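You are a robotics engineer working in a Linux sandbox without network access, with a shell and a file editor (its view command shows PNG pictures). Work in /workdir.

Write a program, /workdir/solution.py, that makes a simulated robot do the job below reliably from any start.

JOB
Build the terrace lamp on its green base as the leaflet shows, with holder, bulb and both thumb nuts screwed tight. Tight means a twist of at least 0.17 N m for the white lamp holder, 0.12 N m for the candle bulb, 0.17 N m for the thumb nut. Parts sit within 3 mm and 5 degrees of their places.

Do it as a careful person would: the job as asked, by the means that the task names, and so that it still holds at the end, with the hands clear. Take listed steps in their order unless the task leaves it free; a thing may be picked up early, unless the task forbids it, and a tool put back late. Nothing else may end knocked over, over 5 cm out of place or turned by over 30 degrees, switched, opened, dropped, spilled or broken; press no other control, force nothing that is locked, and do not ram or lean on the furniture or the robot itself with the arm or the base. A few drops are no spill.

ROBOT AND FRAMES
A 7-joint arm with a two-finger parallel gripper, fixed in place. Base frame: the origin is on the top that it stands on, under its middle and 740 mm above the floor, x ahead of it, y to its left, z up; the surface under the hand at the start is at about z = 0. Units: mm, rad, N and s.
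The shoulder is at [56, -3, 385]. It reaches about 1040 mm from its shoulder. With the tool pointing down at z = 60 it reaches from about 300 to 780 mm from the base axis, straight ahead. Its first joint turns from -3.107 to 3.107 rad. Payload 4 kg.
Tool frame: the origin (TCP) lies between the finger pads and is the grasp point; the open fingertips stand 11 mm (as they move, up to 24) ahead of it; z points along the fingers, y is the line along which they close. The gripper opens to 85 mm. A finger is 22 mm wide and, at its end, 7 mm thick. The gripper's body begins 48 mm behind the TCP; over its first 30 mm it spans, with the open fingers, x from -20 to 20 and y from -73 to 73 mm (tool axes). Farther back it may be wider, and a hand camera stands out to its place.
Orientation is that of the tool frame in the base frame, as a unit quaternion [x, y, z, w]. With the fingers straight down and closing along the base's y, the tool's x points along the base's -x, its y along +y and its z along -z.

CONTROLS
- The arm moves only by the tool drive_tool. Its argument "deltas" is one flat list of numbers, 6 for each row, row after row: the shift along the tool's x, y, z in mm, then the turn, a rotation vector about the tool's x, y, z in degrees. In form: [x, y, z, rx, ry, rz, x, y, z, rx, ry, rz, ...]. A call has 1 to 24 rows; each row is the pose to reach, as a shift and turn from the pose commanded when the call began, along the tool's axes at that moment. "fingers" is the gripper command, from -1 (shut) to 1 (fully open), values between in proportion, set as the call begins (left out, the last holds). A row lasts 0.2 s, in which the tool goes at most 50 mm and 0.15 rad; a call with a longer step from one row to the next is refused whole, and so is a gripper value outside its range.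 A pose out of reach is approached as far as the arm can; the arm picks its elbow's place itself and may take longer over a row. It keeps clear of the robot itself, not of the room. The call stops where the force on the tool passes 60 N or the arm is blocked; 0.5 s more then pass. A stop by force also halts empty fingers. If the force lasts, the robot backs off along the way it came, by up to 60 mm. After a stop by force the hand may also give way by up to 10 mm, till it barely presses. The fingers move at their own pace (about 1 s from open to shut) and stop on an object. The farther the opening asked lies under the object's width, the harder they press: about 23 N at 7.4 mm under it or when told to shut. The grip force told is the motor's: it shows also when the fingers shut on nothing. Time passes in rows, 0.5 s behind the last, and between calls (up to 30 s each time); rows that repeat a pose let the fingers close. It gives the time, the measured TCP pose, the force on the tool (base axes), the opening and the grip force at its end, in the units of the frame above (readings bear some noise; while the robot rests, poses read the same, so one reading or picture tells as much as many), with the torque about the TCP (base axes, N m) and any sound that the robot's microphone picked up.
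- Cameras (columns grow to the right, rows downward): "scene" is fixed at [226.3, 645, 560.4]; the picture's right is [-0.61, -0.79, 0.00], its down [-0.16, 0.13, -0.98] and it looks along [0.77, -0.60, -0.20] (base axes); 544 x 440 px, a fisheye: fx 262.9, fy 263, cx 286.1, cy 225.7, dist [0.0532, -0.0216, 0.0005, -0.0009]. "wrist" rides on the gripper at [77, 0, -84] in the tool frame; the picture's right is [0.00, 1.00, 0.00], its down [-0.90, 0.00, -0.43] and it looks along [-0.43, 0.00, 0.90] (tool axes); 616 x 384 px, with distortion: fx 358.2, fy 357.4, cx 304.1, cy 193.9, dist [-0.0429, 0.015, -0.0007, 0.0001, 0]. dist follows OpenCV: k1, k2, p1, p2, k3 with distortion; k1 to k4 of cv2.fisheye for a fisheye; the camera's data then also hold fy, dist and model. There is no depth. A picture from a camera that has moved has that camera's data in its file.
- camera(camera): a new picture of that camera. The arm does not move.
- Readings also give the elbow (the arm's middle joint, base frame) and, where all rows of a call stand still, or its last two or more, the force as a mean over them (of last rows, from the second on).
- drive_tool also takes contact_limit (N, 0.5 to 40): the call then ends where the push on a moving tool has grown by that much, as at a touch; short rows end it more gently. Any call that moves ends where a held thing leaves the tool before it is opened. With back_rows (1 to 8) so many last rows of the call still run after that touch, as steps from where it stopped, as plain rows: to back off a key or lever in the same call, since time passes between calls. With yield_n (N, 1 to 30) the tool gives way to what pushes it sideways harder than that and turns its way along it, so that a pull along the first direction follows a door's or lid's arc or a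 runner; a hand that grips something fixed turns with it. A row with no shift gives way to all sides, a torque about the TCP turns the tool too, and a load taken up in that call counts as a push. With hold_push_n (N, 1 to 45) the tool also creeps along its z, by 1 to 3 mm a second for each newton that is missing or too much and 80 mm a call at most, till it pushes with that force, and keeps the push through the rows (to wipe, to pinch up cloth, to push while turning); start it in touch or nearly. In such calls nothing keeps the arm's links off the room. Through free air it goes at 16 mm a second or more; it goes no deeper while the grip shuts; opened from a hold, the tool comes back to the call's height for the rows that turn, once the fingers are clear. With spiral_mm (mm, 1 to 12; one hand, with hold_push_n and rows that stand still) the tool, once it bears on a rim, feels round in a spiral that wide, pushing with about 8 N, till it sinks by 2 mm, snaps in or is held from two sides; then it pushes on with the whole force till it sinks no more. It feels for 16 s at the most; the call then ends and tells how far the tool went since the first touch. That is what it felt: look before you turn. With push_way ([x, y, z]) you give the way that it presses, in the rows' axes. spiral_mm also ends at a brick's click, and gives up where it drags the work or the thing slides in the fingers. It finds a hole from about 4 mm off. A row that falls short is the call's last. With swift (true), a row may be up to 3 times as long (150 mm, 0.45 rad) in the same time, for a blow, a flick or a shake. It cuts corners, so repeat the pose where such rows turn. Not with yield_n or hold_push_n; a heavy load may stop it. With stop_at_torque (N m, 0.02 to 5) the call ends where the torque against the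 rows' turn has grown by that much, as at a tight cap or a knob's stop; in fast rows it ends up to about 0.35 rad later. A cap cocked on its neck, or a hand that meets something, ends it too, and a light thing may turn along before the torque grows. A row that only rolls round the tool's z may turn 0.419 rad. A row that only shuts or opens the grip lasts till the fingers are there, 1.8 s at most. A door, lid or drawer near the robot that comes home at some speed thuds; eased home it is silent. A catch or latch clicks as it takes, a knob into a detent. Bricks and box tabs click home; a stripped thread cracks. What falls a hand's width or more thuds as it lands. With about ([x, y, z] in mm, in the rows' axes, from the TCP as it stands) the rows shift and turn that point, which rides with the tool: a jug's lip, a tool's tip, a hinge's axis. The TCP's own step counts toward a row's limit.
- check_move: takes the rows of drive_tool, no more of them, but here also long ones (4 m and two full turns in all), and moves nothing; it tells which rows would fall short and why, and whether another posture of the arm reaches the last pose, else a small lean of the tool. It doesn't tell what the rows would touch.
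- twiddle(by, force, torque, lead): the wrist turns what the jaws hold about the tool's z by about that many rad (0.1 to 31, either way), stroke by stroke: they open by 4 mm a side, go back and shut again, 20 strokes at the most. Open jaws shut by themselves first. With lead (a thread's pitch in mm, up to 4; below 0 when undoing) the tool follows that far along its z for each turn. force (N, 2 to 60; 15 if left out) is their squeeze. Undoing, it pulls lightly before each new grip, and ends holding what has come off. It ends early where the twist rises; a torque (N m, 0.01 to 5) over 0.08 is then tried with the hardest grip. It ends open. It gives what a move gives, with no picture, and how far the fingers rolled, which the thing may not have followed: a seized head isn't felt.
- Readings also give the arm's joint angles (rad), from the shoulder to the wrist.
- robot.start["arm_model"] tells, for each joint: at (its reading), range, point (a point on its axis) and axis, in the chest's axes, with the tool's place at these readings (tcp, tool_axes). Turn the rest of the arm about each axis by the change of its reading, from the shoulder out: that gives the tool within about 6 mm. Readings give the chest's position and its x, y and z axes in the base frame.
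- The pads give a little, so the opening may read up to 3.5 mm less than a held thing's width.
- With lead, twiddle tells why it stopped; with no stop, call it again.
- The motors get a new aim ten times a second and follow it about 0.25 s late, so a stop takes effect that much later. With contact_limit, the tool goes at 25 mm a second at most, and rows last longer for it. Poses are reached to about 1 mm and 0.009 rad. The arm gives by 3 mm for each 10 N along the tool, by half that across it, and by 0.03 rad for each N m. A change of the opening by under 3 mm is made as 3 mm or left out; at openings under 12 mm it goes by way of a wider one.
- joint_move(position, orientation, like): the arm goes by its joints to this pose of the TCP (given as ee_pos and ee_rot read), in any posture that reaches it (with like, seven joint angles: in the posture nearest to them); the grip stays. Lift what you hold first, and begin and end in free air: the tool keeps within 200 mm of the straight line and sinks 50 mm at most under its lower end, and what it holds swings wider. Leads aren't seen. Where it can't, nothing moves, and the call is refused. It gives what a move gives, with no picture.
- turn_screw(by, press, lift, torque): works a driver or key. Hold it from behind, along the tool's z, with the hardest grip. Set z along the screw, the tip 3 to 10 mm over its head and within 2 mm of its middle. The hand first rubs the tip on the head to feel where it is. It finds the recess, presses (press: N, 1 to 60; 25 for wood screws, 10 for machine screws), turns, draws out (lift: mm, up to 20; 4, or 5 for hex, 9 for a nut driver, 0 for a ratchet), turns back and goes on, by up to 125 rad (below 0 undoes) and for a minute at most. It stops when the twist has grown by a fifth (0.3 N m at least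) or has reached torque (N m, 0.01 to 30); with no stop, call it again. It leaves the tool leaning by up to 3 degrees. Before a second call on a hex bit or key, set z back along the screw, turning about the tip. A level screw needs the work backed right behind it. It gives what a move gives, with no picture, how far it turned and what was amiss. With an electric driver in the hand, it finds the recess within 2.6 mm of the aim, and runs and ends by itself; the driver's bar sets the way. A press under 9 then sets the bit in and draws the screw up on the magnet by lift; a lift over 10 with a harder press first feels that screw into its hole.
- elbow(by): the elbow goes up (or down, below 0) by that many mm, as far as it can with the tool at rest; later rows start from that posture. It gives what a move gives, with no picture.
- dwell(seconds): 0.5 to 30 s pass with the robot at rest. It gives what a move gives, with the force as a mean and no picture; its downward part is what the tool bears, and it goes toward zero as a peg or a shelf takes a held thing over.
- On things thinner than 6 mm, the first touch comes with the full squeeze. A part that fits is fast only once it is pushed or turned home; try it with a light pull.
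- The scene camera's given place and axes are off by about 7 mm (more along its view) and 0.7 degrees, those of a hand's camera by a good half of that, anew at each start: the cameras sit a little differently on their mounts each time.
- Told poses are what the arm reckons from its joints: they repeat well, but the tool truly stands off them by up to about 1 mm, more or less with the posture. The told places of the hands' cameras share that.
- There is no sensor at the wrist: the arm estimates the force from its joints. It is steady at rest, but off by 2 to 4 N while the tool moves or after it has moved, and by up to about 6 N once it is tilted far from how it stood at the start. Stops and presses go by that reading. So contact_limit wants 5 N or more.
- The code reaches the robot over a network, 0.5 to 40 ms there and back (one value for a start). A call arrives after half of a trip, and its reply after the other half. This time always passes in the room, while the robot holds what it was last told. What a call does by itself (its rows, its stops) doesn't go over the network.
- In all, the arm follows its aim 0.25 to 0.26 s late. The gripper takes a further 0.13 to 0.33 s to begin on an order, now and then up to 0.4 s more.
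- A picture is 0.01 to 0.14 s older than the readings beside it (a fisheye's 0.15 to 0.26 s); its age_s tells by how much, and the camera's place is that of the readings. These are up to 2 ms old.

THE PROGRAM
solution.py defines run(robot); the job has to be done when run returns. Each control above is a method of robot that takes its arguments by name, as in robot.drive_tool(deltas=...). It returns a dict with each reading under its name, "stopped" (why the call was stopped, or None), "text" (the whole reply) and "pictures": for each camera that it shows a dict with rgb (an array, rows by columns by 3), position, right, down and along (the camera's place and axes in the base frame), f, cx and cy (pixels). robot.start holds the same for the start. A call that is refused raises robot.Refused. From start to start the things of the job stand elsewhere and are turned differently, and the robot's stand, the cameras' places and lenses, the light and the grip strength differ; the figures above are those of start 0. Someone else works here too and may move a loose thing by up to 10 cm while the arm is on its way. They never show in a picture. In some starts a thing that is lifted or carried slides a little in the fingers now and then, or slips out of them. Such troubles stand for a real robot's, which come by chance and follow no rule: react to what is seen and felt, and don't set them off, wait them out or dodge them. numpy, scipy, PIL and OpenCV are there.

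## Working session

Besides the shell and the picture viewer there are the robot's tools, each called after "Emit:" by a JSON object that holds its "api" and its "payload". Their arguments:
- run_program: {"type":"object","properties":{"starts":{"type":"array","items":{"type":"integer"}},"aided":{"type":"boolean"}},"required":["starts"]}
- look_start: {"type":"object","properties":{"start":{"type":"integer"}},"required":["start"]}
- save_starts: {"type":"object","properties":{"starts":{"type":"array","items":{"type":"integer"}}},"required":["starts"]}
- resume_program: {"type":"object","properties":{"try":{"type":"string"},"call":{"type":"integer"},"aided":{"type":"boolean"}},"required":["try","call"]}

Start 0 reads:
t: 0.0
ee_pos: [331.1, -430.4, 290.2]
ee_rot: [-0.001, 1.0, 0.0, -0.001]
force: [0.0, 0.0, 0.0]
moment: [0.0, 0.0, 0.0]
width: 85.1
grasp_force: 0.0
joint angles: [-0.969, 0.569, 0.07, 1.461, -0.042, 1.114, -2.096]
elbow: [183.9, -190.1, 739.2]
chest position: [-0.2, -0.0, 384.8]
chest axes: [[1.0, 0.0, 0.0], [0.0, 1.0, 0.0], [0.0, 0.0, 1.0]]
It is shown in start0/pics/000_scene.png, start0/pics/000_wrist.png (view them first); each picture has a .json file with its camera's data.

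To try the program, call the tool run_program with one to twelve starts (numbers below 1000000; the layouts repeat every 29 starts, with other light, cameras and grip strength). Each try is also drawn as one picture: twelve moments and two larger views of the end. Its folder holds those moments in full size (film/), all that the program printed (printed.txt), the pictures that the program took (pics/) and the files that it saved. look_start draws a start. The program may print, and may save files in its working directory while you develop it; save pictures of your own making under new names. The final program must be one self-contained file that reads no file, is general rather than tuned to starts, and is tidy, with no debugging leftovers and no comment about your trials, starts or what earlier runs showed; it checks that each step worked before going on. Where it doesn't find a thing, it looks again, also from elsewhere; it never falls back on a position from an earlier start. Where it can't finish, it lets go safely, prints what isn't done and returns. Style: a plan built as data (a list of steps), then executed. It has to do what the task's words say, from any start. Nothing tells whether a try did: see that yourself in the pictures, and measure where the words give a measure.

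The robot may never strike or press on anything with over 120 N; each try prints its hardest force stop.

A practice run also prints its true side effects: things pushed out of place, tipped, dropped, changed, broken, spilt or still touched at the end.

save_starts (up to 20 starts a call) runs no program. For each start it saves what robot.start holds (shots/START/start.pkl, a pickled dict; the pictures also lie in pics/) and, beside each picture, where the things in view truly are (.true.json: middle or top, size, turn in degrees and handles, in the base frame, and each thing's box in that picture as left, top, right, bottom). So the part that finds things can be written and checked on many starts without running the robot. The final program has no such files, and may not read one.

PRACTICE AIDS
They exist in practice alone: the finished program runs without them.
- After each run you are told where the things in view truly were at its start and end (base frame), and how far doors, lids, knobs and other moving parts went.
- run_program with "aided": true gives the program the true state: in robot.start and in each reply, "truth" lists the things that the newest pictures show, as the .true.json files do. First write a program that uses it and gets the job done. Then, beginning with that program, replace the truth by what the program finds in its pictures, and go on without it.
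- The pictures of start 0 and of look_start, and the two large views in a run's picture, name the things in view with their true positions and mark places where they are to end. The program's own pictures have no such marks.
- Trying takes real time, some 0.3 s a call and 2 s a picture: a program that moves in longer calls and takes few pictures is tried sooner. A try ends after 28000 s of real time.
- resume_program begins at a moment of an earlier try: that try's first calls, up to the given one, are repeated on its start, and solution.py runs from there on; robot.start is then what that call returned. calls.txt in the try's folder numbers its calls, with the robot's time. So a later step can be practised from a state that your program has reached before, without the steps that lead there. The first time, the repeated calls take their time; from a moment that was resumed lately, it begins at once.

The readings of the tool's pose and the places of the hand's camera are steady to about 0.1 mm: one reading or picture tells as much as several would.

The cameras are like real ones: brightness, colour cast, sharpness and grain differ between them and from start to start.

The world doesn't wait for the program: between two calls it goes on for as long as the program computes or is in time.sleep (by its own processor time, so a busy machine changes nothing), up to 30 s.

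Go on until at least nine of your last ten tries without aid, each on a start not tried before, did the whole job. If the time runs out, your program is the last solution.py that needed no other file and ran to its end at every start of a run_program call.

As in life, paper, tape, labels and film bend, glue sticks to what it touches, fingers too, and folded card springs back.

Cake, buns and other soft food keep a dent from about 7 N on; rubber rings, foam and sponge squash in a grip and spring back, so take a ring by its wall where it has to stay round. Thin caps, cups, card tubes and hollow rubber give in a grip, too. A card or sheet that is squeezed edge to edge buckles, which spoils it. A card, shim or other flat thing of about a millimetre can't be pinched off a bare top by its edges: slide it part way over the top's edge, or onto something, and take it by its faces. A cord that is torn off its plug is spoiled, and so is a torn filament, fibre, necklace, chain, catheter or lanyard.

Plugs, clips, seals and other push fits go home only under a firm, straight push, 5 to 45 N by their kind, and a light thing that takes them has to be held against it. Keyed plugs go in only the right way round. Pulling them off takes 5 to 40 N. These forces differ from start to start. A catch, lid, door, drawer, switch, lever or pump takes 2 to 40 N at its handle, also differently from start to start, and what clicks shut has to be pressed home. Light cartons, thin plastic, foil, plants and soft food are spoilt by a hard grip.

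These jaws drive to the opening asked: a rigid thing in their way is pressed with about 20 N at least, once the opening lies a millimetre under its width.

```bash
cd /workdir; ls -laR . | head -50; cat start0/pics/*.json; nproc; free -g; python3 -c "import numpy, scipy, cv2; print(numpy.__version__, scipy.__version__, cv2.__version__)"; pip list 2>/dev/null
```

```text
.:
total 16
drwxr-xr-x  4 agent agent 4096 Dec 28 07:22 .
drwxr-xr-x 22 root  root  4096 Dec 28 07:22 ..
drwxr-xr-x  2 agent agent 4096 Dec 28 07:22 pics
drwxr-xr-x  3 agent agent 4096 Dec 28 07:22 start0

./pics:
total 8
drwxr-xr-x 2 agent agent 4096 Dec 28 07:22 .
drwxr-xr-x 4 agent agent 4096 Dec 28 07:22 ..

./start0:
total 12
drwxr-xr-x 3 agent agent 4096 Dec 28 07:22 .
drwxr-xr-x 4 agent agent 4096 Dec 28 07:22 ..
drwxr-xr-x 2 agent agent 4096 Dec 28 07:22 pics

./start0/pics:
total 732
drwxr-xr-x 2 agent agent   4096 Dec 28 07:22 .
drwxr-xr-x 3 agent agent   4096 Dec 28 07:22 ..
-rw-r--r-- 1 agent agent    272 Jan  1  1970 000_scene.json
-rw-r--r-- 1 agent agent 371013 Jan  1  1970 000_scene.png
-rw-r--r-- 1 agent agent    271 Jan  1  1970 000_wrist.json
-rw-r--r-- 1 agent agent 360385 Jan  1  1970 000_wrist.png
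{"position": [226.3, 645.0, 560.4], "right": [-0.6136, -0.7896, 0.0], "down": [-0.1617, 0.1257, -0.9788], "along": [0.7729, -0.6006, -0.2048], "f": 262.9, "cx": 286.1, "cy": 225.7, "fy": 263.0, "dist": [0.0532, -0.0216, 0.0005, -0.0009], "model": "fisheye", "age_s": 0.25}{"position": [254.6, -430.5, 375.9], "right": [-0.0004, 1.0, 0.0002], "down": [0.9033, 0.0003, 0.4291], "along": [0.4291, 0.0003, -0.9033], "f": 358.2, "cx": 304.1, "cy": 193.9, "fy": 357.4, "dist": [-0.0429, 0.015, -0.0007, 0.0001, 0], "model": "radial", "age_s": 0.048}2
               total        used        free      shared  buff/cache   available
Mem:               3           0           3           0           0           3
Swap:              0           0           0
2.3.5 1.16.1 4.12.0
```

View /workdir/start0/pics/000_scene.png

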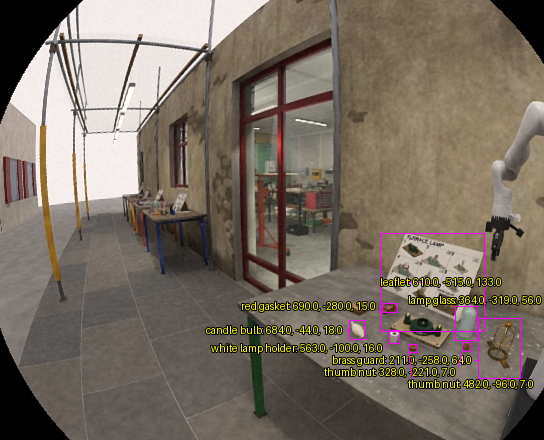

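View /workdir/start0/pics/000_wrist.png

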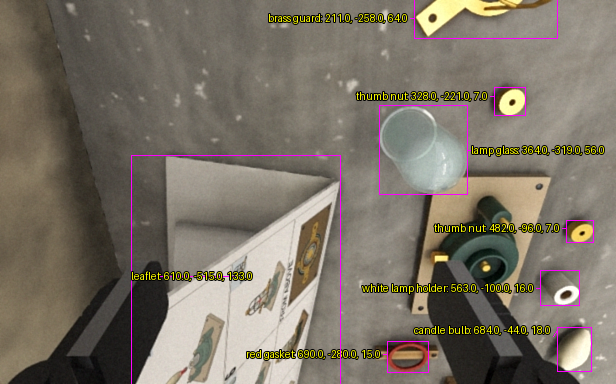

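Emit:
{"api": "save_starts", "payload": {"starts": [0,1,2,3,4,5,6,7,8,9,10,11,12,13,14]}}

```text
shots/0: start.pkl, pics/000_scene.true.json, pics/000_wrist.true.json
shots/1: start.pkl, pics/000_scene.true.json, pics/000_wrist.true.json
shots/2: start.pkl, pics/000_scene.true.json, pics/000_wrist.true.json
shots/3: start.pkl, pics/000_scene.true.json, pics/000_wrist.true.json
shots/4: start.pkl, pics/000_scene.true.json, pics/000_wrist.true.json
shots/5: start.pkl, pics/000_scene.true.json, pics/000_wrist.true.json
shots/6: start.pkl, pics/000_scene.true.json, pics/000_wrist.true.json
shots/7: start.pkl, pics/000_scene.true.json, pics/000_wrist.true.json
shots/8: start.pkl, pics/000_scene.true.json, pics/000_wrist.true.json
shots/9: start.pkl, pics/000_scene.true.json, pics/000_wrist.true.json
shots/10: start.pkl, pics/000_scene.true.json, pics/000_wrist.true.json
shots/11: start.pkl, pics/000_scene.true.json, pics/000_wrist.true.json
shots/12: start.pkl, pics/000_scene.true.json, pics/000_wrist.true.json
shots/13: start.pkl, pics/000_scene.true.json, pics/000_wrist.true.json
shots/14: start.pkl, pics/000_scene.true.json, pics/000_wrist.true.json
```

Emit:
{"api": "look_start", "payload": {"start": 1}}

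```text
t: 0.0
ee_pos: [387.2, -316.6, 321.3]
ee_rot: [0.0, 1.0, 0.0, 0.0]
force: [0.0, 0.0, 0.0]
moment: [0.0, 0.0, 0.0]
width: 85.3
grasp_force: 0.2
joint angles: [-0.712, 0.422, 0.087, 1.604, -0.04, 1.119, -2.334]
elbow: [186.8, -117.0, 767.9]
chest position: [0.0, -0.1, 384.8]
chest axes: [[1.0, -0.0002, 0.0], [0.0002, 1.0, 0.0], [0.0, 0.0, 1.0]]
pictures: runs/002_start1/pics/000_scene.png, runs/002_start1/pics/000_wrist.png
```

Emit:
{"api": "save_starts", "payload": {"starts": [15,16,17,18,19,20,21,22,23,24,25,26,27,28]}}

```text
shots/15: start.pkl, pics/000_scene.true.json, pics/000_wrist.true.json
shots/16: start.pkl, pics/000_scene.true.json, pics/000_wrist.true.json
shots/17: start.pkl, pics/000_scene.true.json, pics/000_wrist.true.json
shots/18: start.pkl, pics/000_scene.true.json, pics/000_wrist.true.json
shots/19: start.pkl, pics/000_scene.true.json, pics/000_wrist.true.json
shots/20: start.pkl, pics/000_scene.true.json, pics/000_wrist.true.json
shots/21: start.pkl, pics/000_scene.true.json, pics/000_wrist.true.json
shots/22: start.pkl, pics/000_scene.true.json, pics/000_wrist.true.json
shots/23: start.pkl, pics/000_scene.true.json, pics/000_wrist.true.json
shots/24: start.pkl, pics/000_scene.true.json, pics/000_wrist.true.json
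shots/25: start.pkl, pics/000_scene.true.json, pics/000_wrist.true.json
shots/26: start.pkl, pics/000_scene.true.json, pics/000_wrist.true.json
shots/27: start.pkl, pics/000_scene.true.json, pics/000_wrist.true.json
shots/28: start.pkl, pics/000_scene.true.json, pics/000_wrist.true.json
```

```bash
cd /workdir; cat shots/0/pics/*.true.json; echo; python3 -c "
import pickle
d=pickle.load(open('shots/0/start.pkl','rb'))
for k,v in d.items():
    if k=='pictures':
        for c,p in v.items():
            print(c,{a:(b if a!='rgb' else b.shape) for a,b in p.items()})
    else: print(k,v)
"; ls -R shots/0 runs
```

```text
{"time_s": 0.0, "things": [{"name": "red gasket", "centre": [690.0, -280.0, 15.0], "size": [58.0, 58.0, 5.0], "yaw": 90.0, "tilt": 0, "foot_top_z": [12.0, 17.0], "box": [382, 303, 397, 312]}, {"name": "lamp glass", "centre": [364.0, -319.0, 56.0], "size": [60.0, 60.0, 111.0], "yaw": -83.0, "tilt": 0, "foot_top_z": [0.0, 111.0], "box": [455, 306, 477, 340]}, {"name": "brass guard", "centre": [211.0, -258.0, 64.0], "size": [156.0, 78.0, 127.0], "yaw": 129.0, "tilt": 0, "foot_top_z": [0.0, 127.0], "box": [478, 318, 520, 378]}, {"name": "white lamp holder", "centre": [563.0, -100.0, 16.0], "size": [30.0, 30.0, 31.0], "yaw": -125.0, "tilt": 0, "foot_top_z": [0.0, 31.0], "box": [389, 330, 399, 343]}, {"name": "candle bulb", "centre": [684.0, -44.0, 18.0], "size": [35.0, 35.0, 84.0], "yaw": -129.0, "tilt": 102, "foot_top_z": [-14.0, 50.0], "box": [349, 320, 365, 339]}, {"name": "thumb nut", "centre": [328.0, -221.0, 7.0], "size": [25.0, 25.0, 14.0], "yaw": -56.0, "tilt": 0, "foot_top_z": [0.0, 14.0], "box": [462, 342, 470, 351]}, {"name": "thumb nut", "centre": [482.0, -96.0, 7.0], "size": [25.0, 25.0, 14.0], "yaw": -131.0, "tilt": 0, "foot_top_z": [0.0, 14.0],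 "box": [408, 344, 417, 352]}, {"name": "leaflet", "centre": [610.0, -515.0, 133.0], "size": [420.0, 193.0, 265.0], "yaw": 172.0, "tilt": 0, "foot_top_z": [0.0, 265.0], "box": [380, 233, 484, 331]}]}{"time_s": 0.0, "things": [{"name": "red gasket", "centre": [690.0, -280.0, 15.0], "size": [58.0, 58.0, 5.0], "yaw": 90.0, "tilt": 0, "foot_top_z": [12.0, 17.0], "box": [387, 341, 428, 372]}, {"name": "lamp glass", "centre": [364.0, -319.0, 56.0], "size": [60.0, 60.0, 111.0], "yaw": -83.0, "tilt": 0, "foot_top_z": [0.0, 111.0], "box": [379, 105, 467, 194]}, {"name": "brass guard", "centre": [211.0, -258.0, 64.0], "size": [156.0, 78.0, 127.0], "yaw": 129.0, "tilt": 0, "foot_top_z": [0.0, 127.0], "box": [414, -5, 557, 38]}, {"name": "white lamp holder", "centre": [563.0, -100.0, 16.0], "size": [30.0, 30.0, 31.0], "yaw": -125.0, "tilt": 0, "foot_top_z": [0.0, 31.0], "box": [540, 270, 579, 305]}, {"name": "candle bulb", "centre": [684.0, -44.0, 18.0], "size": [35.0, 35.0, 84.0], "yaw": -129.0, "tilt": 102, "foot_top_z": [-14.0, 50.0], "box": [557, 327, 591, 371]}, {"name": "thumb nut", "centre": [328.0, -221.0, 7.0], "size": [25.0, 25.0, 14.0], "yaw": -56.0, "tilt": 0, "foot_top_z": [0.0, 14.0], "box": [494, 87, 525, 115]}, {"name": "thumb nut", "centre": [482.0, -96.0, 7.0], "size": [25.0, 25.0, 14.0], "yaw": -131.0, "tilt": 0, "foot_top_z": [0.0, 14.0], "box": [566, 220, 593, 242]}, {"name": "leaflet", "centre": [610.0, -515.0, 133.0], "size": [420.0, 193.0, 265.0], "yaw": 172.0, "tilt": 0, "foot_top_z": [0.0, 265.0], "box": [131, 155, 340, 393]}]}
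stopped None
text t: 0.0
ee_pos: [331.1, -430.4, 290.2]
ee_rot: [-0.001, 1.0, 0.0, -0.001]
force: [0.0, 0.0, 0.0]
moment: [0.0, 0.0, 0.0]
width: 85.1
grasp_force: 0.0
joint angles: [-0.969, 0.569, 0.07, 1.461, -0.042, 1.114, -2.096]
elbow: [183.9, -190.1, 739.2]
chest position: [-0.2, -0.0, 384.8]
chest axes: [[1.0, 0.0, 0.0], [0.0, 1.0, 0.0], [0.0, 0.0, 1.0]]
t 0.0
ee_pos [331.1, -430.4, 290.2]
ee_rot [-0.001, 1.0, 0.0, -0.001]
force [0.0, 0.0, 0.0]
moment [0.0, 0.0, 0.0]
width 85.1
grasp_force 0.0
joint angles [-0.969, 0.569, 0.07, 1.461, -0.042, 1.114, -2.096]
elbow [183.9, -190.1, 739.2]
chest position [-0.2, -0.0, 384.8]
chest axes [[1.0, 0.0, 0.0], [0.0, 1.0, 0.0], [0.0, 0.0, 1.0]]
scene {'position': array([226.3, 645. , 560.4]), 'right': array([-0.6136, -0.7896,  0.    ]), 'down': array([-0.1617,  0.1257, -0.9788]), 'along': array([ 0.7729, -0.6006, -0.2048]), 'f': 262.9, 'cx': 286.1, 'cy': 225.7, 'fy': 263.0, 'dist': array([ 0.0532, -0.0216,  0.0005, -0.0009]), 'model': 'fisheye', 'age_s': 0.25, 'rgb': (440, 544, 3)}
wrist {'position': array([ 254.6, -430.5,  375.9]), 'right': array([-4.e-04,  1.e+00,  2.e-04]), 'down': array([9.033e-01, 3.000e-04, 4.291e-01]), 'along': array([ 4.291e-01,  3.000e-04, -9.033e-01]), 'f': 358.2, 'cx': 304.1, 'cy': 193.9, 'fy': 357.4, 'dist': array([-0.0429,  0.015 , -0.0007,  0.0001,  0.    ]), 'model': 'radial', 'age_s': 0.048, 'rgb': (384, 616, 3)}
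arm_model {'at': [-0.96813, 0.56898, 0.06981, 1.46084, -0.04119, 1.11404, -2.09562], 'range': [[-3.05433, 3.05433], [-2.19911, 2.19911], [-3.05433, 3.05433], [0.03491, 2.53073], [-3.05433, 3.05433], [-2.04204, 2.04204], [-3.05433, 3.05433]], 'point': [[60.0, 0.0, -128.3], [55.6, -3.0, 0.0], [114.6, -100.1, 177.3], [184.3, -190.1, 354.2], [283.5, -348.6, 261.9], [331.3, -430.7, 215.1], [331.3, -430.6, 47.6]], 'axis': [[0.0, 0.0, 1.0], [0.8238, 0.5668, 0.0], [-0.3054, 0.4439, -0.8424], [0.8551, 0.5171, -0.0376], [-0.4499, 0.7761, 0.4419], [0.865, 0.5017, -0.0006], [0.0009, -0.0005, 1.0]], 'slides': [False, False, False, False, False, False, False], 'tcp': [331.2, -430.5, -94.4], 'tool_axes': [[-1.0, -0.0009, 0.0009], [-0.0009, 1.0, 0.0005], [-0.0009, 0.0005, -1.0]]}
runs:
002_start1

runs/002_start1:
pics

runs/002_start1/pics:
000_scene.json
000_scene.png
000_wrist.json
000_wrist.png

shots/0:
pics
start.pkl

shots/0/pics:
000_scene.json
000_scene.png
000_scene.true.json
000_wrist.json
000_wrist.png
000_wrist.true.json
```

View /workdir/runs/002_start1/pics/000_scene.png

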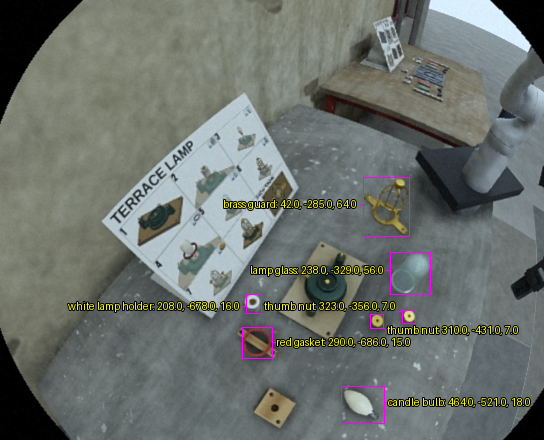

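View /workdir/runs/002_start1/pics/000_wrist.png

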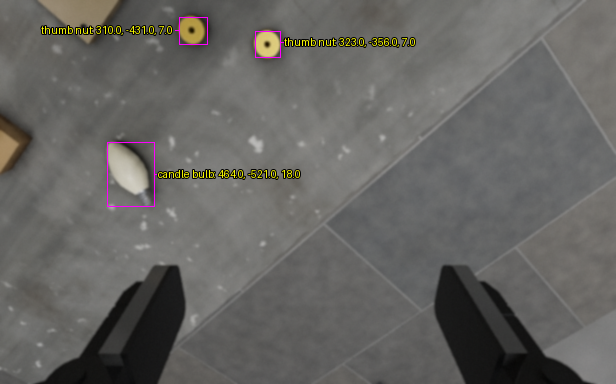

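```bash
cd /workdir; mkdir -p tmp; cat > tmp/ov.py <<'E'
import pickle, json, numpy as np, cv2
for s in range(29):
    d=pickle.load(open(f'shots/{s}/start.pkl','rb'))
    th={}
    for c in ('scene','wrist'):
        for t in json.load(open(f'shots/{s}/pics/000_{c}.true.json'))['things']:
            th[(t['name'],tuple(t['centre']))]=t
    p=d['pictures']
    print(s,d['ee_pos'],d['ee_rot'],'scene',p['scene']['position'],p['scene']['model'],p['scene']['f'],p['scene']['rgb'].shape,'wrist',p['wrist']['f'],p['wrist']['rgb'].shape, p['wrist']['position']-d['ee_pos'])
    for k,t in sorted(th.items()):
        c=t['centre']
        print('    ',t['name'],c,'r=%.0f a=%.0f'%(np.hypot(c[0],c[1]),np.degrees(np.arctan2(c[1],c[0]))),t['size'],t['yaw'],t['tilt'])
for c in ('scene','wrist'):
  for k in range(0,29,9):
    ims=[]
    for s in range(k,k+9):
        if s<29:
            im=pickle.load(open(f'shots/{s}/start.pkl','rb'))['pictures'][c]['rgb'][:,:,::-1].copy()
            im=cv2.resize(im,(616,440) if c=='scene' else (616,384))
            cv2.putText(im,str(s),(10,30),0,1,(0,255,255),2)
        else: im=np.zeros_like(ims[0])
        ims.append(im)
    cv2.imwrite(f'tmp/ov_{c}_{k}.png',np.vstack([np.hstack(ims[i:i+3]) for i in (0,3,6)]))
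E
python3 tmp/ov.py
```

```text
0 [331.1, -430.4, 290.2] [-0.001, 1.0, 0.0, -0.001] scene [226.3 645.  560.4] fisheye 262.9 (440, 544, 3) wrist 358.2 (384, 616, 3) [-76.5  -0.1  85.7]
     brass guard [211.0, -258.0, 64.0] r=333 a=-51 [156.0, 78.0, 127.0] 129.0 0
     candle bulb [684.0, -44.0, 18.0] r=685 a=-4 [35.0, 35.0, 84.0] -129.0 102
     lamp glass [364.0, -319.0, 56.0] r=484 a=-41 [60.0, 60.0, 111.0] -83.0 0
     leaflet [610.0, -515.0, 133.0] r=798 a=-40 [420.0, 193.0, 265.0] 172.0 0
     red gasket [690.0, -280.0, 15.0] r=745 a=-22 [58.0, 58.0, 5.0] 90.0 0
     thumb nut [328.0, -221.0, 7.0] r=396 a=-34 [25.0, 25.0, 14.0] -56.0 0
     thumb nut [482.0, -96.0, 7.0] r=491 a=-11 [25.0, 25.0, 14.0] -131.0 0
     white lamp holder [563.0, -100.0, 16.0] r=572 a=-10 [30.0, 30.0, 31.0] -125.0 0
1 [387.2, -316.6, 321.3] [0.0, 1.0, 0.0, 0.0] scene [ 395.4 -648.9  555.4] fisheye 262.9 (440, 544, 3) wrist 358.2 (384, 616, 3) [-76.8  -0.4  85.7]
     brass guard [42.0, -285.0, 64.0] r=288 a=-82 [156.0, 78.0, 127.0] 22.0 0
     candle bulb [464.0, -521.0, 18.0] r=698 a=-48 [35.0, 35.0, 84.0] -89.0 102
     lamp glass [238.0, -329.0, 56.0] r=406 a=-54 [60.0, 60.0, 111.0] 114.0 0
     red gasket [290.0, -686.0, 15.0] r=745 a=-67 [58.0, 58.0, 5.0] 45.0 0
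     thumb nut [310.0, -431.0, 7.0] r=531 a=-54 [25.0, 25.0, 14.0] 173.0 0
     thumb nut [323.0, -356.0, 7.0] r=481 a=-48 [25.0, 25.0, 14.0] -129.0 0
     white lamp holder [208.0, -678.0, 16.0] r=709 a=-73 [30.0, 30.0, 31.0] 120.0 0
2 [517.8, -287.5, 305.6] [-0.001, 1.0, 0.0, 0.0] scene [227.1 497.1 559.2] fisheye 262.9 (440, 544, 3) wrist 358.2 (384, 616, 3) [-77.3   0.1  85.5]
     brass guard [185.0, -265.0, 64.0] r=323 a=-55 [156.0, 78.0, 127.0] 54.0 0
     candle bulb [597.0, -354.0, 18.0] r=694 a=-31 [35.0, 35.0, 84.0] -61.0 101
     lamp glass [373.0, -52.0, 56.0] r=377 a=-8 [60.0, 60.0, 111.0] 26.0 0
     leaflet [494.0, -533.0, 133.0] r=727 a=-47 [420.0, 193.0, 265.0] -180.0 0
     red gasket [640.0, -280.0, 15.0] r=699 a=-24 [58.0, 58.0, 5.0] 90.0 0
     thumb nut [417.0, -321.0, 7.0] r=526 a=-38 [25.0, 25.0, 14.0] -145.0 0
     thumb nut [466.0, -326.0, 7.0] r=569 a=-35 [25.0, 25.0, 14.0] 14.0 0
     white lamp holder [832.0, -244.0, 16.0] r=867 a=-16 [30.0, 30.0, 31.0] 124.0 0
3 [429.5, 333.0, 315.7] [0.001, 1.0, 0.0, 0.0] scene [ 222.5 -642.3  721.1] fisheye 262.9 (440, 544, 3) wrist 358.2 (384, 616, 3) [-76.6   0.1  85.3]
     brass guard [849.0, 53.0, 64.0] r=851 a=4 [156.0, 78.0, 127.0] -97.0 0
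     candle bulb [452.0, -29.0, 18.0] r=453 a=-4 [35.0, 35.0, 84.0] 155.0 102
     lamp glass [473.0, 282.0, 56.0] r=551 a=31 [60.0, 60.0, 111.0] -119.0 0
     leaflet [501.0, 473.0, 133.0] r=689 a=43 [420.0, 193.0, 265.0] -8.0 0
     red gasket [360.0, 230.0, 15.0] r=427 a=33 [58.0, 58.0, 5.0] -90.0 0
     thumb nut [398.0, 88.0, 7.0] r=408 a=12 [25.0, 25.0, 14.0] 8.0 0
     thumb nut [742.0, 177.0, 7.0] r=763 a=13 [25.0, 25.0, 14.0] 168.0 0
     white lamp holder [661.0, -2.0, 16.0] r=661 a=-0 [30.0, 30.0, 31.0] -125.0 0
4 [355.4, 401.0, 353.1] [0.001, 1.0, 0.0, 0.0] scene [  53.8 -496.1  555.9] fisheye 262.9 (440, 544, 3) wrist 358.2 (384, 616, 3) [-76.6   0.1  85.4]
     brass guard [829.0, 136.0, 64.0] r=840 a=9 [156.0, 78.0, 127.0] -111.0 0
     candle bulb [352.0, -121.0, 18.0] r=372 a=-19 [35.0, 35.0, 84.0] 134.0 102
     lamp glass [495.0, -21.0, 56.0] r=495 a=-2 [60.0, 60.0, 111.0] 22.0 0
     leaflet [537.0, 432.0, 133.0] r=689 a=39 [420.0, 193.0, 265.0] 4.0 0
     red gasket [310.0, 180.0, 15.0] r=358 a=30 [58.0, 58.0, 5.0] -90.0 0
     thumb nut [700.0, 228.0, 7.0] r=736 a=18 [25.0, 25.0, 14.0] -32.0 0
     white lamp holder [501.0, 269.0, 16.0] r=569 a=28 [30.0, 30.0, 31.0] 91.0 0
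5 [539.0, -68.4, 275.6] [0.0, 1.0, 0.0, 0.0] scene [ 54.8 493.3 562.1] fisheye 262.9 (440, 544, 3) wrist 358.2 (384, 616, 3) [-77.    0.   85.6]
     brass guard [734.0, 143.0, 64.0] r=748 a=11 [156.0, 78.0, 127.0] -113.0 0
     candle bulb [392.0, 390.0, 18.0] r=553 a=45 [35.0, 35.0, 84.0] -118.0 102
     lamp glass [648.0, 389.0, 56.0] r=756 a=31 [60.0, 60.0, 111.0] 105.0 0
     red gasket [360.0, 330.0, 15.0] r=488 a=43 [58.0, 58.0, 5.0] -90.0 0
     thumb nut [611.0, 91.0, 7.0] r=618 a=8 [25.0, 25.0, 14.0] -7.0 0
     thumb nut [741.0, 412.0, 7.0] r=848 a=29 [25.0, 25.0, 14.0] -18.0 0
     white lamp holder [400.0, 266.0, 16.0] r=480 a=34 [30.0, 30.0, 31.0] 180.0 0
6 [537.3, -85.0, 281.5] [-0.001, 1.0, 0.0, 0.002] scene [405.3 497.4 556.3] fisheye 262.9 (440, 544, 3) wrist 358.2 (384, 616, 3) [-77.2  -0.2  85.2]
     brass guard [747.0, 435.0, 64.0] r=864 a=30 [156.0, 78.0, 127.0] -49.0 0
     candle bulb [641.0, 42.0, 18.0] r=642 a=4 [35.0, 35.0, 84.0] -70.0 102
     lamp glass [698.0, 206.0, 56.0] r=728 a=16 [60.0, 60.0, 111.0] -113.0 0
     red gasket [375.0, 134.0, 15.0] r=398 a=20 [58.0, 58.0, 5.0] -45.0 0
     thumb nut [446.0, 55.0, 7.0] r=449 a=7 [25.0, 25.0, 14.0] -22.0 0
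     thumb nut [554.0, 369.0, 7.0] r=666 a=34 [25.0, 25.0, 14.0] 138.0 0
     white lamp holder [347.0, 201.0, 16.0] r=401 a=30 [30.0, 30.0, 31.0] 29.0 0
7 [540.5, -61.4, 359.5] [-0.001, 1.0, 0.0, 0.001] scene [ 225.6 -498.6  556.1] fisheye 262.9 (440, 544, 3) wrist 358.2 (384, 616, 3) [-77.2   0.3  85.6]
     brass guard [163.0, -229.0, 64.0] r=281 a=-55 [156.0, 78.0, 127.0] 55.0 0
     candle bulb [780.0, -150.0, 18.0] r=794 a=-11 [35.0, 35.0, 84.0] 79.0 101
     lamp glass [313.0, -8.0, 56.0] r=313 a=-1 [60.0, 60.0, 111.0] 57.0 0
     leaflet [552.0, -379.0, 133.0] r=670 a=-34 [420.0, 193.0, 265.0] 178.0 0
     red gasket [640.0, -230.0, 15.0] r=680 a=-20 [58.0, 58.0, 5.0] 90.0 0
     thumb nut [317.0, -140.0, 7.0] r=347 a=-24 [25.0, 25.0, 14.0] 26.0 0
     thumb nut [479.0, 88.0, 7.0] r=487 a=10 [25.0, 25.0, 14.0] -162.0 0
     white lamp holder [620.0, -92.0, 16.0] r=627 a=-8 [30.0, 30.0, 31.0] -176.0 0
8 [446.3, 24.3, 353.5] [0.0, 1.0, 0.001, 0.0] scene [ 228.  -499.2  560.5] fisheye 262.9 (440, 544, 3) wrist 358.2 (384, 616, 3) [-76.6   0.2  85.6]
     brass guard [619.0, -397.0, 64.0] r=735 a=-33 [156.0, 78.0, 127.0] -140.0 0
     candle bulb [385.0, -142.0, 18.0] r=410 a=-20 [35.0, 35.0, 84.0] 145.0 101
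     lamp glass [697.0, -259.0, 56.0] r=744 a=-20 [60.0, 60.0, 111.0] -120.0 0
     red gasket [488.0, -21.0, 15.0] r=488 a=-2 [58.0, 58.0, 5.0] -137.0 0
     thumb nut [475.0, -301.0, 7.0] r=562 a=-32 [25.0, 25.0, 14.0] 25.0 0
     thumb nut [758.0, -317.0, 7.0] r=822 a=-23 [25.0, 25.0, 14.0] 10.0 0
     white lamp holder [619.0, -47.0, 16.0] r=621 a=-4 [30.0, 30.0, 31.0] -33.0 0
9 [375.6, 392.1, 342.6] [0.0, 1.0, 0.0, 0.0] scene [ 50.1 650.4 713.9] fisheye 262.9 (440, 544, 3) wrist 358.2 (384, 616, 3) [-76.7   0.2  85.5]
     brass guard [304.0, 722.0, 64.0] r=783 a=67 [156.0, 78.0, 127.0] 1.0 0
     candle bulb [317.0, 102.0, 18.0] r=333 a=18 [35.0, 35.0, 84.0] -131.0 102
     lamp glass [146.0, 588.0, 56.0] r=606 a=76 [60.0, 60.0, 111.0] -174.0 0
     red gasket [170.0, 260.0, 15.0] r=311 a=57 [58.0, 58.0, 5.0] 0.0 0
     thumb nut [240.0, 612.0, 7.0] r=657 a=69 [25.0, 25.0, 14.0] -18.0 0
     thumb nut [416.0, 408.0, 7.0] r=583 a=44 [25.0, 25.0, 14.0] 25.0 0
     white lamp holder [254.0, 248.0, 16.0] r=355 a=44 [30.0, 30.0, 31.0] 13.0 0
10 [519.7, -161.4, 292.9] [0.0, 1.0, 0.0, 0.002] scene [  47.4 -493.7  717.6] fisheye 262.9 (440, 544, 3) wrist 358.2 (384, 616, 3) [-77.3  -0.4  85. ]
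     brass guard [818.0, 193.0, 64.0] r=840 a=13 [156.0, 78.0, 127.0] -78.0 0
     candle bulb [252.0, 229.0, 18.0] r=341 a=42 [35.0, 35.0, 84.0] 4.0 101
     lamp glass [648.0, 298.0, 56.0] r=713 a=25 [60.0, 60.0, 111.0] -25.0 0
     red gasket [312.0, 280.0, 15.0] r=419 a=42 [58.0, 58.0, 5.0] -85.0 0
     thumb nut [393.0, 96.0, 7.0] r=405 a=14 [25.0, 25.0, 14.0] 31.0 0
     thumb nut [520.0, 109.0, 7.0] r=531 a=12 [25.0, 25.0, 14.0] -157.0 0
     white lamp holder [538.0, 345.0, 16.0] r=639 a=33 [30.0, 30.0, 31.0] -107.0 0
11 [383.0, -386.1, 308.7] [0.0, 1.0, 0.0, 0.0] scene [ 393.7 -497.3  557.6] fisheye 262.9 (440, 544, 3) wrist 358.2 (384, 616, 3) [-77.   -0.1  85.6]
     brass guard [24.0, -321.0, 64.0] r=322 a=-86 [156.0, 78.0, 127.0] 40.0 0
     candle bulb [221.0, -429.0, 18.0] r=483 a=-63 [35.0, 35.0, 84.0] 163.0 101
     lamp glass [0.0, -525.0, 56.0] r=525 a=-90 [60.0, 60.0, 111.0] 139.0 0
     red gasket [254.0, -722.0, 15.0] r=765 a=-71 [58.0, 58.0, 5.0] 39.0 0
     thumb nut [54.0, -482.0, 7.0] r=485 a=-84 [25.0, 25.0, 14.0] -34.0 0
     thumb nut [135.0, -349.0, 7.0] r=374 a=-69 [25.0, 25.0, 14.0] 152.0 0
     white lamp holder [373.0, -459.0, 16.0] r=591 a=-51 [30.0, 30.0, 31.0] 105.0 0
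12 [441.8, -255.6, 263.5] [0.0, 1.0, 0.0, 0.0] scene [ 398.1 -649.6  714.1] fisheye 262.9 (440, 544, 3) wrist 358.2 (384, 616, 3) [-76.8   0.2  85.4]
     brass guard [54.0, -294.0, 64.0] r=299 a=-80 [156.0, 78.0, 127.0] 31.0 0
     candle bulb [287.0, -722.0, 18.0] r=777 a=-68 [35.0, 35.0, 84.0] 153.0 102
     lamp glass [-10.0, -441.0, 56.0] r=441 a=-91 [60.0, 60.0, 111.0] 73.0 0
     red gasket [254.0, -651.0, 15.0] r=699 a=-69 [58.0, 58.0, 5.0] 45.0 0
     thumb nut [205.0, -359.0, 7.0] r=413 a=-60 [25.0, 25.0, 14.0] 12.0 0
     thumb nut [333.0, -495.0, 7.0] r=597 a=-56 [25.0, 25.0, 14.0] 19.0 0
     white lamp holder [337.0, -786.0, 16.0] r=855 a=-67 [30.0, 30.0, 31.0] 105.0 0
13 [541.3, 143.1, 318.9] [-0.001, 1.0, 0.0, 0.0] scene [217.  493.8 557.7] fisheye 262.9 (440, 544, 3) wrist 358.2 (384, 616, 3) [-76.7  -0.1  85.6]
     brass guard [149.0, -305.0, 64.0] r=339 a=-64 [156.0, 78.0, 127.0] 106.0 0
     candle bulb [747.0, -251.0, 18.0] r=788 a=-19 [35.0, 35.0, 84.0] -6.0 102
     lamp glass [479.0, 19.0, 56.0] r=479 a=2 [60.0, 60.0, 111.0] -83.0 0
     red gasket [640.0, -230.0, 15.0] r=680 a=-20 [58.0, 58.0, 5.0] 90.0 0
     thumb nut [335.0, -285.0, 7.0] r=440 a=-40 [25.0, 25.0, 14.0] -5.0 0
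     thumb nut [505.0, -268.0, 7.0] r=572 a=-28 [25.0, 25.0, 14.0] -108.0 0
     white lamp holder [361.0, -31.0, 16.0] r=362 a=-5 [30.0, 30.0, 31.0] -79.0 0
14 [406.5, 360.9, 302.4] [0.0, 1.0, 0.0, 0.0] scene [ 405.9 -496.5  557.5] fisheye 262.9 (440, 544, 3) wrist 358.2 (384, 616, 3) [-76.8   0.2  85.6]
     brass guard [869.0, 48.0, 64.0] r=870 a=3 [156.0, 78.0, 127.0] -97.0 0
     candle bulb [432.0, 182.0, 18.0] r=469 a=23 [35.0, 35.0, 84.0] -146.0 102
     lamp glass [758.0, -4.0, 56.0] r=758 a=-0 [60.0, 60.0, 111.0] -156.0 0
     leaflet [457.0, 361.0, 133.0] r=582 a=38 [420.0, 193.0, 265.0] -6.0 0
     red gasket [360.0, 130.0, 15.0] r=383 a=20 [58.0, 58.0, 5.0] -90.0 0
     thumb nut [473.0, -116.0, 7.0] r=487 a=-14 [25.0, 25.0, 14.0] 107.0 0
     thumb nut [525.0, -88.0, 7.0] r=532 a=-10 [25.0, 25.0, 14.0] -29.0 0
     white lamp holder [333.0, -29.0, 16.0] r=334 a=-5 [30.0, 30.0, 31.0] 7.0 0
15 [468.6, 275.3, 330.8] [0.0, 1.0, 0.0, 0.0] scene [ 395.3 -645.   717.5] fisheye 262.9 (440, 544, 3) wrist 358.2 (384, 616, 3) [-76.9   0.1  85.1]
     brass guard [843.0, 147.0, 64.0] r=856 a=10 [156.0, 78.0, 127.0] -101.0 0
     candle bulb [327.0, 78.0, 18.0] r=336 a=13 [35.0, 35.0, 84.0] 37.0 102
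     lamp glass [704.0, 204.0, 56.0] r=733 a=16 [60.0, 60.0, 111.0] 97.0 0
     leaflet [530.0, 444.0, 133.0] r=691 a=40 [420.0, 193.0, 265.0] -7.0 0
     red gasket [360.0, 230.0, 15.0] r=427 a=33 [58.0, 58.0, 5.0] -90.0 0
     thumb nut [414.0, 60.0, 7.0] r=418 a=8 [25.0, 25.0, 14.0] -66.0 0
     thumb nut [615.0, 68.0, 7.0] r=619 a=6 [25.0, 25.0, 14.0] -21.0 0
     white lamp holder [521.0, -1.0, 16.0] r=521 a=-0 [30.0, 30.0, 31.0] 39.0 0
16 [552.9, 1.9, 321.3] [0.002, 1.0, 0.002, 0.001] scene [  50.  -498.5  714.1] fisheye 262.9 (440, 544, 3) wrist 358.2 (384, 616, 3) [-77.    0.2  85.5]
     brass guard [96.0, -376.0, 64.0] r=388 a=-76 [156.0, 78.0, 127.0] 91.0 0
     candle bulb [487.0, -241.0, 18.0] r=543 a=-26 [35.0, 35.0, 84.0] 10.0 101
     lamp glass [362.0, -37.0, 56.0] r=364 a=-6 [60.0, 60.0, 111.0] 14.0 0
     red gasket [540.0, -330.0, 15.0] r=633 a=-31 [58.0, 58.0, 5.0] 90.0 0
     thumb nut [339.0, -429.0, 7.0] r=547 a=-52 [25.0, 25.0, 14.0] -110.0 0
     thumb nut [440.0, -161.0, 7.0] r=469 a=-20 [25.0, 25.0, 14.0] 145.0 0
     white lamp holder [646.0, -329.0, 16.0] r=725 a=-27 [30.0, 30.0, 31.0] -128.0 0
17 [537.8, 79.6, 318.1] [0.0, 1.0, 0.0, 0.001] scene [  54.5 -649.8  715.2] fisheye 262.9 (440, 544, 3) wrist 358.2 (384, 616, 3) [-76.5   0.   84. ]
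     brass guard [809.0, 123.0, 64.0] r=818 a=9 [156.0, 78.0, 127.0] -71.0 0
     candle bulb [481.0, 259.0, 17.0] r=546 a=28 [35.0, 35.0, 84.0] -123.0 82
     lamp glass [381.0, 1.0, 56.0] r=381 a=0 [60.0, 60.0, 111.0] -172.0 0
     leaflet [559.0, 397.0, 133.0] r=686 a=35 [420.0, 193.0, 265.0] -2.0 0
     red gasket [310.0, 180.0, 15.0] r=358 a=30 [58.0, 58.0, 5.0] -90.0 0
     thumb nut [453.0, -48.0, 7.0] r=456 a=-6 [25.0, 25.0, 14.0] -5.0 0
     thumb nut [592.0, 253.0, 7.0] r=644 a=23 [25.0, 25.0, 14.0] 171.0 0
     white lamp holder [552.0, -46.0, 16.0] r=554 a=-5 [30.0, 30.0, 31.0] -1.0 0
18 [455.0, 325.8, 260.4] [0.001, 1.0, 0.0, -0.001] scene [ 57.3 498.2 558.7] fisheye 262.9 (440, 544, 3) wrist 358.2 (384, 616, 3) [-77.1   0.   85.8]
     brass guard [332.0, 305.0, 64.0] r=451 a=43 [156.0, 78.0, 127.0] 83.0 0
     candle bulb [724.0, 214.0, 18.0] r=755 a=16 [35.0, 35.0, 84.0] 119.0 102
     lamp glass [310.0, 46.0, 56.0] r=313 a=8 [60.0, 60.0, 111.0] -144.0 0
     red gasket [690.0, 120.0, 15.0] r=700 a=10 [58.0, 58.0, 5.0] 90.0 0
     thumb nut [497.0, 353.0, 7.0] r=610 a=35 [25.0, 25.0, 14.0] 99.0 0
     thumb nut [509.0, 39.0, 7.0] r=510 a=4 [25.0, 25.0, 14.0] 107.0 0
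     white lamp holder [440.0, 309.0, 16.0] r=538 a=35 [30.0, 30.0, 31.0] 176.0 0
19 [332.2, -326.1, 283.3] [0.0, 1.0, 0.0, 0.0] scene [ 401.5 -643.1  557.9] fisheye 262.9 (440, 544, 3) wrist 358.2 (384, 616, 3) [-76.9   0.   85.6]
     brass guard [3.0, -300.0, 64.0] r=300 a=-89 [156.0, 78.0, 127.0] 70.0 0
     candle bulb [441.0, -467.0, 18.0] r=642 a=-47 [35.0, 35.0, 84.0] 74.0 101
     lamp glass [169.0, -333.0, 56.0] r=373 a=-63 [60.0, 60.0, 111.0] 120.0 0
     red gasket [325.0, -651.0, 15.0] r=728 a=-63 [58.0, 58.0, 5.0] 45.0 0
     thumb nut [116.0, -391.0, 7.0] r=408 a=-73 [25.0, 25.0, 14.0] 107.0 0
     thumb nut [242.0, -271.0, 7.0] r=363 a=-48 [25.0, 25.0, 14.0] -110.0 0
     white lamp holder [322.0, -335.0, 16.0] r=465 a=-46 [30.0, 30.0, 31.0] -128.0 0
20 [190.5, -418.2, 341.6] [0.0, 1.0, 0.0, 0.0] scene [ 401.5 -646.9  567.9] fisheye 262.9 (440, 544, 3) wrist 358.2 (384, 616, 3) [-76.9   0.   85.5]
     brass guard [80.0, -279.0, 64.0] r=290 a=-74 [156.0, 78.0, 127.0] 61.0 0
     candle bulb [369.0, -459.0, 18.0] r=589 a=-51 [35.0, 35.0, 84.0] 58.0 101
     lamp glass [385.0, -326.0, 56.0] r=504 a=-40 [60.0, 60.0, 111.0] -105.0 0
     leaflet [49.0, -694.0, 133.0] r=696 a=-86 [420.0, 193.0, 265.0] 138.0 0
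     red gasket [325.0, -651.0, 15.0] r=728 a=-63 [58.0, 58.0, 5.0] 45.0 0
     thumb nut [167.0, -545.0, 7.0] r=570 a=-73 [25.0, 25.0, 14.0] 128.0 0
     thumb nut [354.0, -433.0, 7.0] r=559 a=-51 [25.0, 25.0, 14.0] 9.0 0
     white lamp holder [391.0, -568.0, 16.0] r=690 a=-55 [30.0, 30.0, 31.0] -38.0 0
21 [452.7, -299.0, 358.4] [0.002, 1.0, 0.002, 0.001] scene [  55.  -645.   717.9] fisheye 262.9 (440, 544, 3) wrist 358.2 (384, 616, 3) [-76.7   0.1  85.4]
     brass guard [286.0, -215.0, 64.0] r=358 a=-37 [156.0, 78.0, 127.0] -28.0 0
     candle bulb [549.0, -535.0, 18.0] r=767 a=-44 [35.0, 35.0, 84.0] -80.0 101
     lamp glass [-25.0, -261.0, 56.0] r=262 a=-95 [60.0, 60.0, 111.0] 14.0 0
     red gasket [325.0, -580.0, 15.0] r=665 a=-61 [58.0, 58.0, 5.0] 45.0 0
     thumb nut [80.0, -317.0, 7.0] r=327 a=-76 [25.0, 25.0, 14.0] 126.0 0
     thumb nut [383.0, -472.0, 7.0] r=608 a=-51 [25.0, 25.0, 14.0] 143.0 0
     white lamp holder [500.0, -446.0, 16.0] r=670 a=-42 [30.0, 30.0, 31.0] -125.0 0
22 [413.4, 362.1, 307.9] [0.001, 1.0, 0.0, 0.0] scene [  57.6 -499.9  559.1] fisheye 262.9 (440, 544, 3) wrist 358.2 (384, 616, 3) [-77.1  -0.1  85.5]
     brass guard [851.0, 113.0, 64.0] r=858 a=8 [156.0, 78.0, 127.0] -124.0 0
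     candle bulb [689.0, 67.0, 18.0] r=692 a=6 [35.0, 35.0, 84.0] 140.0 101
     lamp glass [714.0, 165.0, 56.0] r=733 a=13 [60.0, 60.0, 111.0] -173.0 0
     leaflet [502.0, 347.0, 133.0] r=610 a=35 [420.0, 193.0, 265.0] 4.0 0
     red gasket [360.0, 130.0, 15.0] r=383 a=20 [58.0, 58.0, 5.0] -90.0 0
     thumb nut [363.0, 19.0, 7.0] r=363 a=3 [25.0, 25.0, 14.0] -157.0 0
     thumb nut [731.0, -40.0, 7.0] r=732 a=-3 [25.0, 25.0, 14.0] 9.0 0
     white lamp holder [438.0, 192.0, 16.0] r=478 a=24 [30.0, 30.0, 31.0] -53.0 0
23 [499.1, -213.4, 370.2] [0.001, 1.0, 0.001, 0.001] scene [405.4 493.9 561.6] fisheye 262.9 (440, 544, 3) wrist 358.2 (384, 616, 3) [-76.8   0.3  85.2]
     brass guard [233.0, -183.0, 64.0] r=296 a=-38 [156.0, 78.0, 127.0] 107.0 0
     candle bulb [897.0, -203.0, 18.0] r=920 a=-13 [35.0, 35.0, 84.0] 168.0 102
     lamp glass [364.0, -373.0, 56.0] r=521 a=-46 [60.0, 60.0, 111.0] 42.0 0
     red gasket [690.0, -330.0, 15.0] r=765 a=-26 [58.0, 58.0, 5.0] 90.0 0
     thumb nut [347.0, -277.0, 7.0] r=444 a=-39 [25.0, 25.0, 14.0] 102.0 0
     thumb nut [569.0, -162.0, 7.0] r=592 a=-16 [25.0, 25.0, 14.0] -168.0 0
     white lamp holder [634.0, -141.0, 16.0] r=649 a=-13 [30.0, 30.0, 31.0] 22.0 0
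24 [530.3, 62.1, 344.1] [0.0, 1.0, 0.001, -0.001] scene [396.9 494.1 557.3] fisheye 262.9 (440, 544, 3) wrist 358.2 (384, 616, 3) [-76.5  -0.1  85.6]
     brass guard [814.0, 198.0, 64.0] r=838 a=14 [156.0, 78.0, 127.0] -81.0 0
     candle bulb [232.0, 345.0, 18.0] r=416 a=56 [35.0, 35.0, 84.0] 47.0 102
     lamp glass [665.0, 182.0, 56.0] r=689 a=15 [60.0, 60.0, 111.0] -51.0 0
     red gasket [356.0, 330.0, 15.0] r=485 a=43 [58.0, 58.0, 5.0] -92.0 0
     thumb nut [518.0, 163.0, 7.0] r=543 a=17 [25.0, 25.0, 14.0] 134.0 0
     thumb nut [685.0, 305.0, 7.0] r=750 a=24 [25.0, 25.0, 14.0] -77.0 0
     white lamp holder [284.0, 91.0, 16.0] r=298 a=18 [30.0, 30.0, 31.0] -167.0 0
25 [579.3, -84.9, 261.6] [0.0, 1.0, 0.0, 0.0] scene [401.7 492.8 558.5] fisheye 262.9 (440, 544, 3) wrist 358.2 (384, 616, 3) [-76.9   0.1  85.6]
     brass guard [786.0, 223.0, 64.0] r=817 a=16 [156.0, 78.0, 127.0] -99.0 0
     candle bulb [286.0, 489.0, 18.0] r=566 a=60 [35.0, 35.0, 84.0] 85.0 102
     lamp glass [687.0, 371.0, 56.0] r=781 a=28 [60.0, 60.0, 111.0] -170.0 0
     red gasket [360.0, 330.0, 15.0] r=488 a=43 [58.0, 58.0, 5.0] -90.0 0
     thumb nut [576.0, 127.0, 7.0] r=590 a=12 [25.0, 25.0, 14.0] -46.0 0
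     thumb nut [600.0, 382.0, 7.0] r=711 a=32 [25.0, 25.0, 14.0] -122.0 0
     white lamp holder [404.0, 191.0, 16.0] r=447 a=25 [30.0, 30.0, 31.0] -71.0 0
26 [465.1, 191.2, 329.1] [0.0, 1.0, 0.001, 0.0] scene [218.6 494.  556.7] fisheye 262.9 (440, 544, 3) wrist 358.2 (384, 616, 3) [-76.8   0.   85.2]
     brass guard [711.0, -459.0, 64.0] r=846 a=-33 [156.0, 78.0, 127.0] -175.0 0
     candle bulb [408.0, 72.0, 18.0] r=414 a=10 [35.0, 35.0, 84.0] -103.0 102
     lamp glass [708.0, -190.0, 56.0] r=733 a=-15 [60.0, 60.0, 111.0] -15.0 0
     red gasket [488.0, -21.0, 15.0] r=488 a=-2 [58.0, 58.0, 5.0] -135.0 0
     thumb nut [649.0, -113.0, 7.0] r=659 a=-10 [25.0, 25.0, 14.0] -151.0 0
     thumb nut [710.0, -297.0, 7.0] r=770 a=-23 [25.0, 25.0, 14.0] 170.0 0
     white lamp holder [420.0, -239.0, 16.0] r=483 a=-30 [30.0, 30.0, 31.0] -14.0 0
27 [391.2, -377.1, 276.9] [-0.001, 1.0, 0.0, 0.0] scene [225.8 496.4 557.6] fisheye 262.9 (440, 544, 3) wrist 358.2 (384, 616, 3) [-76.9   0.3  85.7]
     brass guard [8.0, -276.0, 64.0] r=276 a=-88 [156.0, 78.0, 127.0] 36.0 0
     candle bulb [526.0, -383.0, 18.0] r=651 a=-36 [35.0, 35.0, 84.0] 93.0 101
     lamp glass [231.0, -225.0, 56.0] r=322 a=-44 [60.0, 60.0, 111.0] 119.0 0
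     leaflet [125.0, -578.0, 133.0] r=591 a=-78 [420.0, 193.0, 265.0] 138.0 0
     red gasket [361.0, -544.0, 15.0] r=653 a=-56 [58.0, 58.0, 5.0] 45.0 0
     thumb nut [308.0, -163.0, 7.0] r=348 a=-28 [25.0, 25.0, 14.0] 128.0 0
     thumb nut [317.0, -271.0, 7.0] r=417 a=-41 [25.0, 25.0, 14.0] 171.0 0
     white lamp holder [494.0, -629.0, 16.0] r=800 a=-52 [30.0, 30.0, 31.0] -4.0 0
28 [354.5, 399.1, 271.0] [0.0, 1.0, 0.0, 0.0] scene [ 52.7 643.  558.9] fisheye 262.9 (440, 544, 3) wrist 358.2 (384, 616, 3) [-76.8  -0.4  85.2]
     brass guard [153.0, 330.0, 64.0] r=364 a=65 [156.0, 78.0, 127.0] 61.0 0
     candle bulb [614.0, 360.0, 18.0] r=712 a=30 [35.0, 35.0, 84.0] 72.0 101
     lamp glass [280.0, 216.0, 56.0] r=354 a=38 [60.0, 60.0, 111.0] -93.0 0
     red gasket [640.0, 170.0, 15.0] r=662 a=15 [58.0, 58.0, 5.0] 90.0 0
     thumb nut [443.0, 94.0, 7.0] r=453 a=12 [25.0, 25.0, 14.0] -23.0 0
     thumb nut [524.0, 355.0, 7.0] r=633 a=34 [25.0, 25.0, 14.0] -12.0 0
     white lamp holder [395.0, 344.0, 16.0] r=524 a=41 [30.0, 30.0, 31.0] -141.0 0
```

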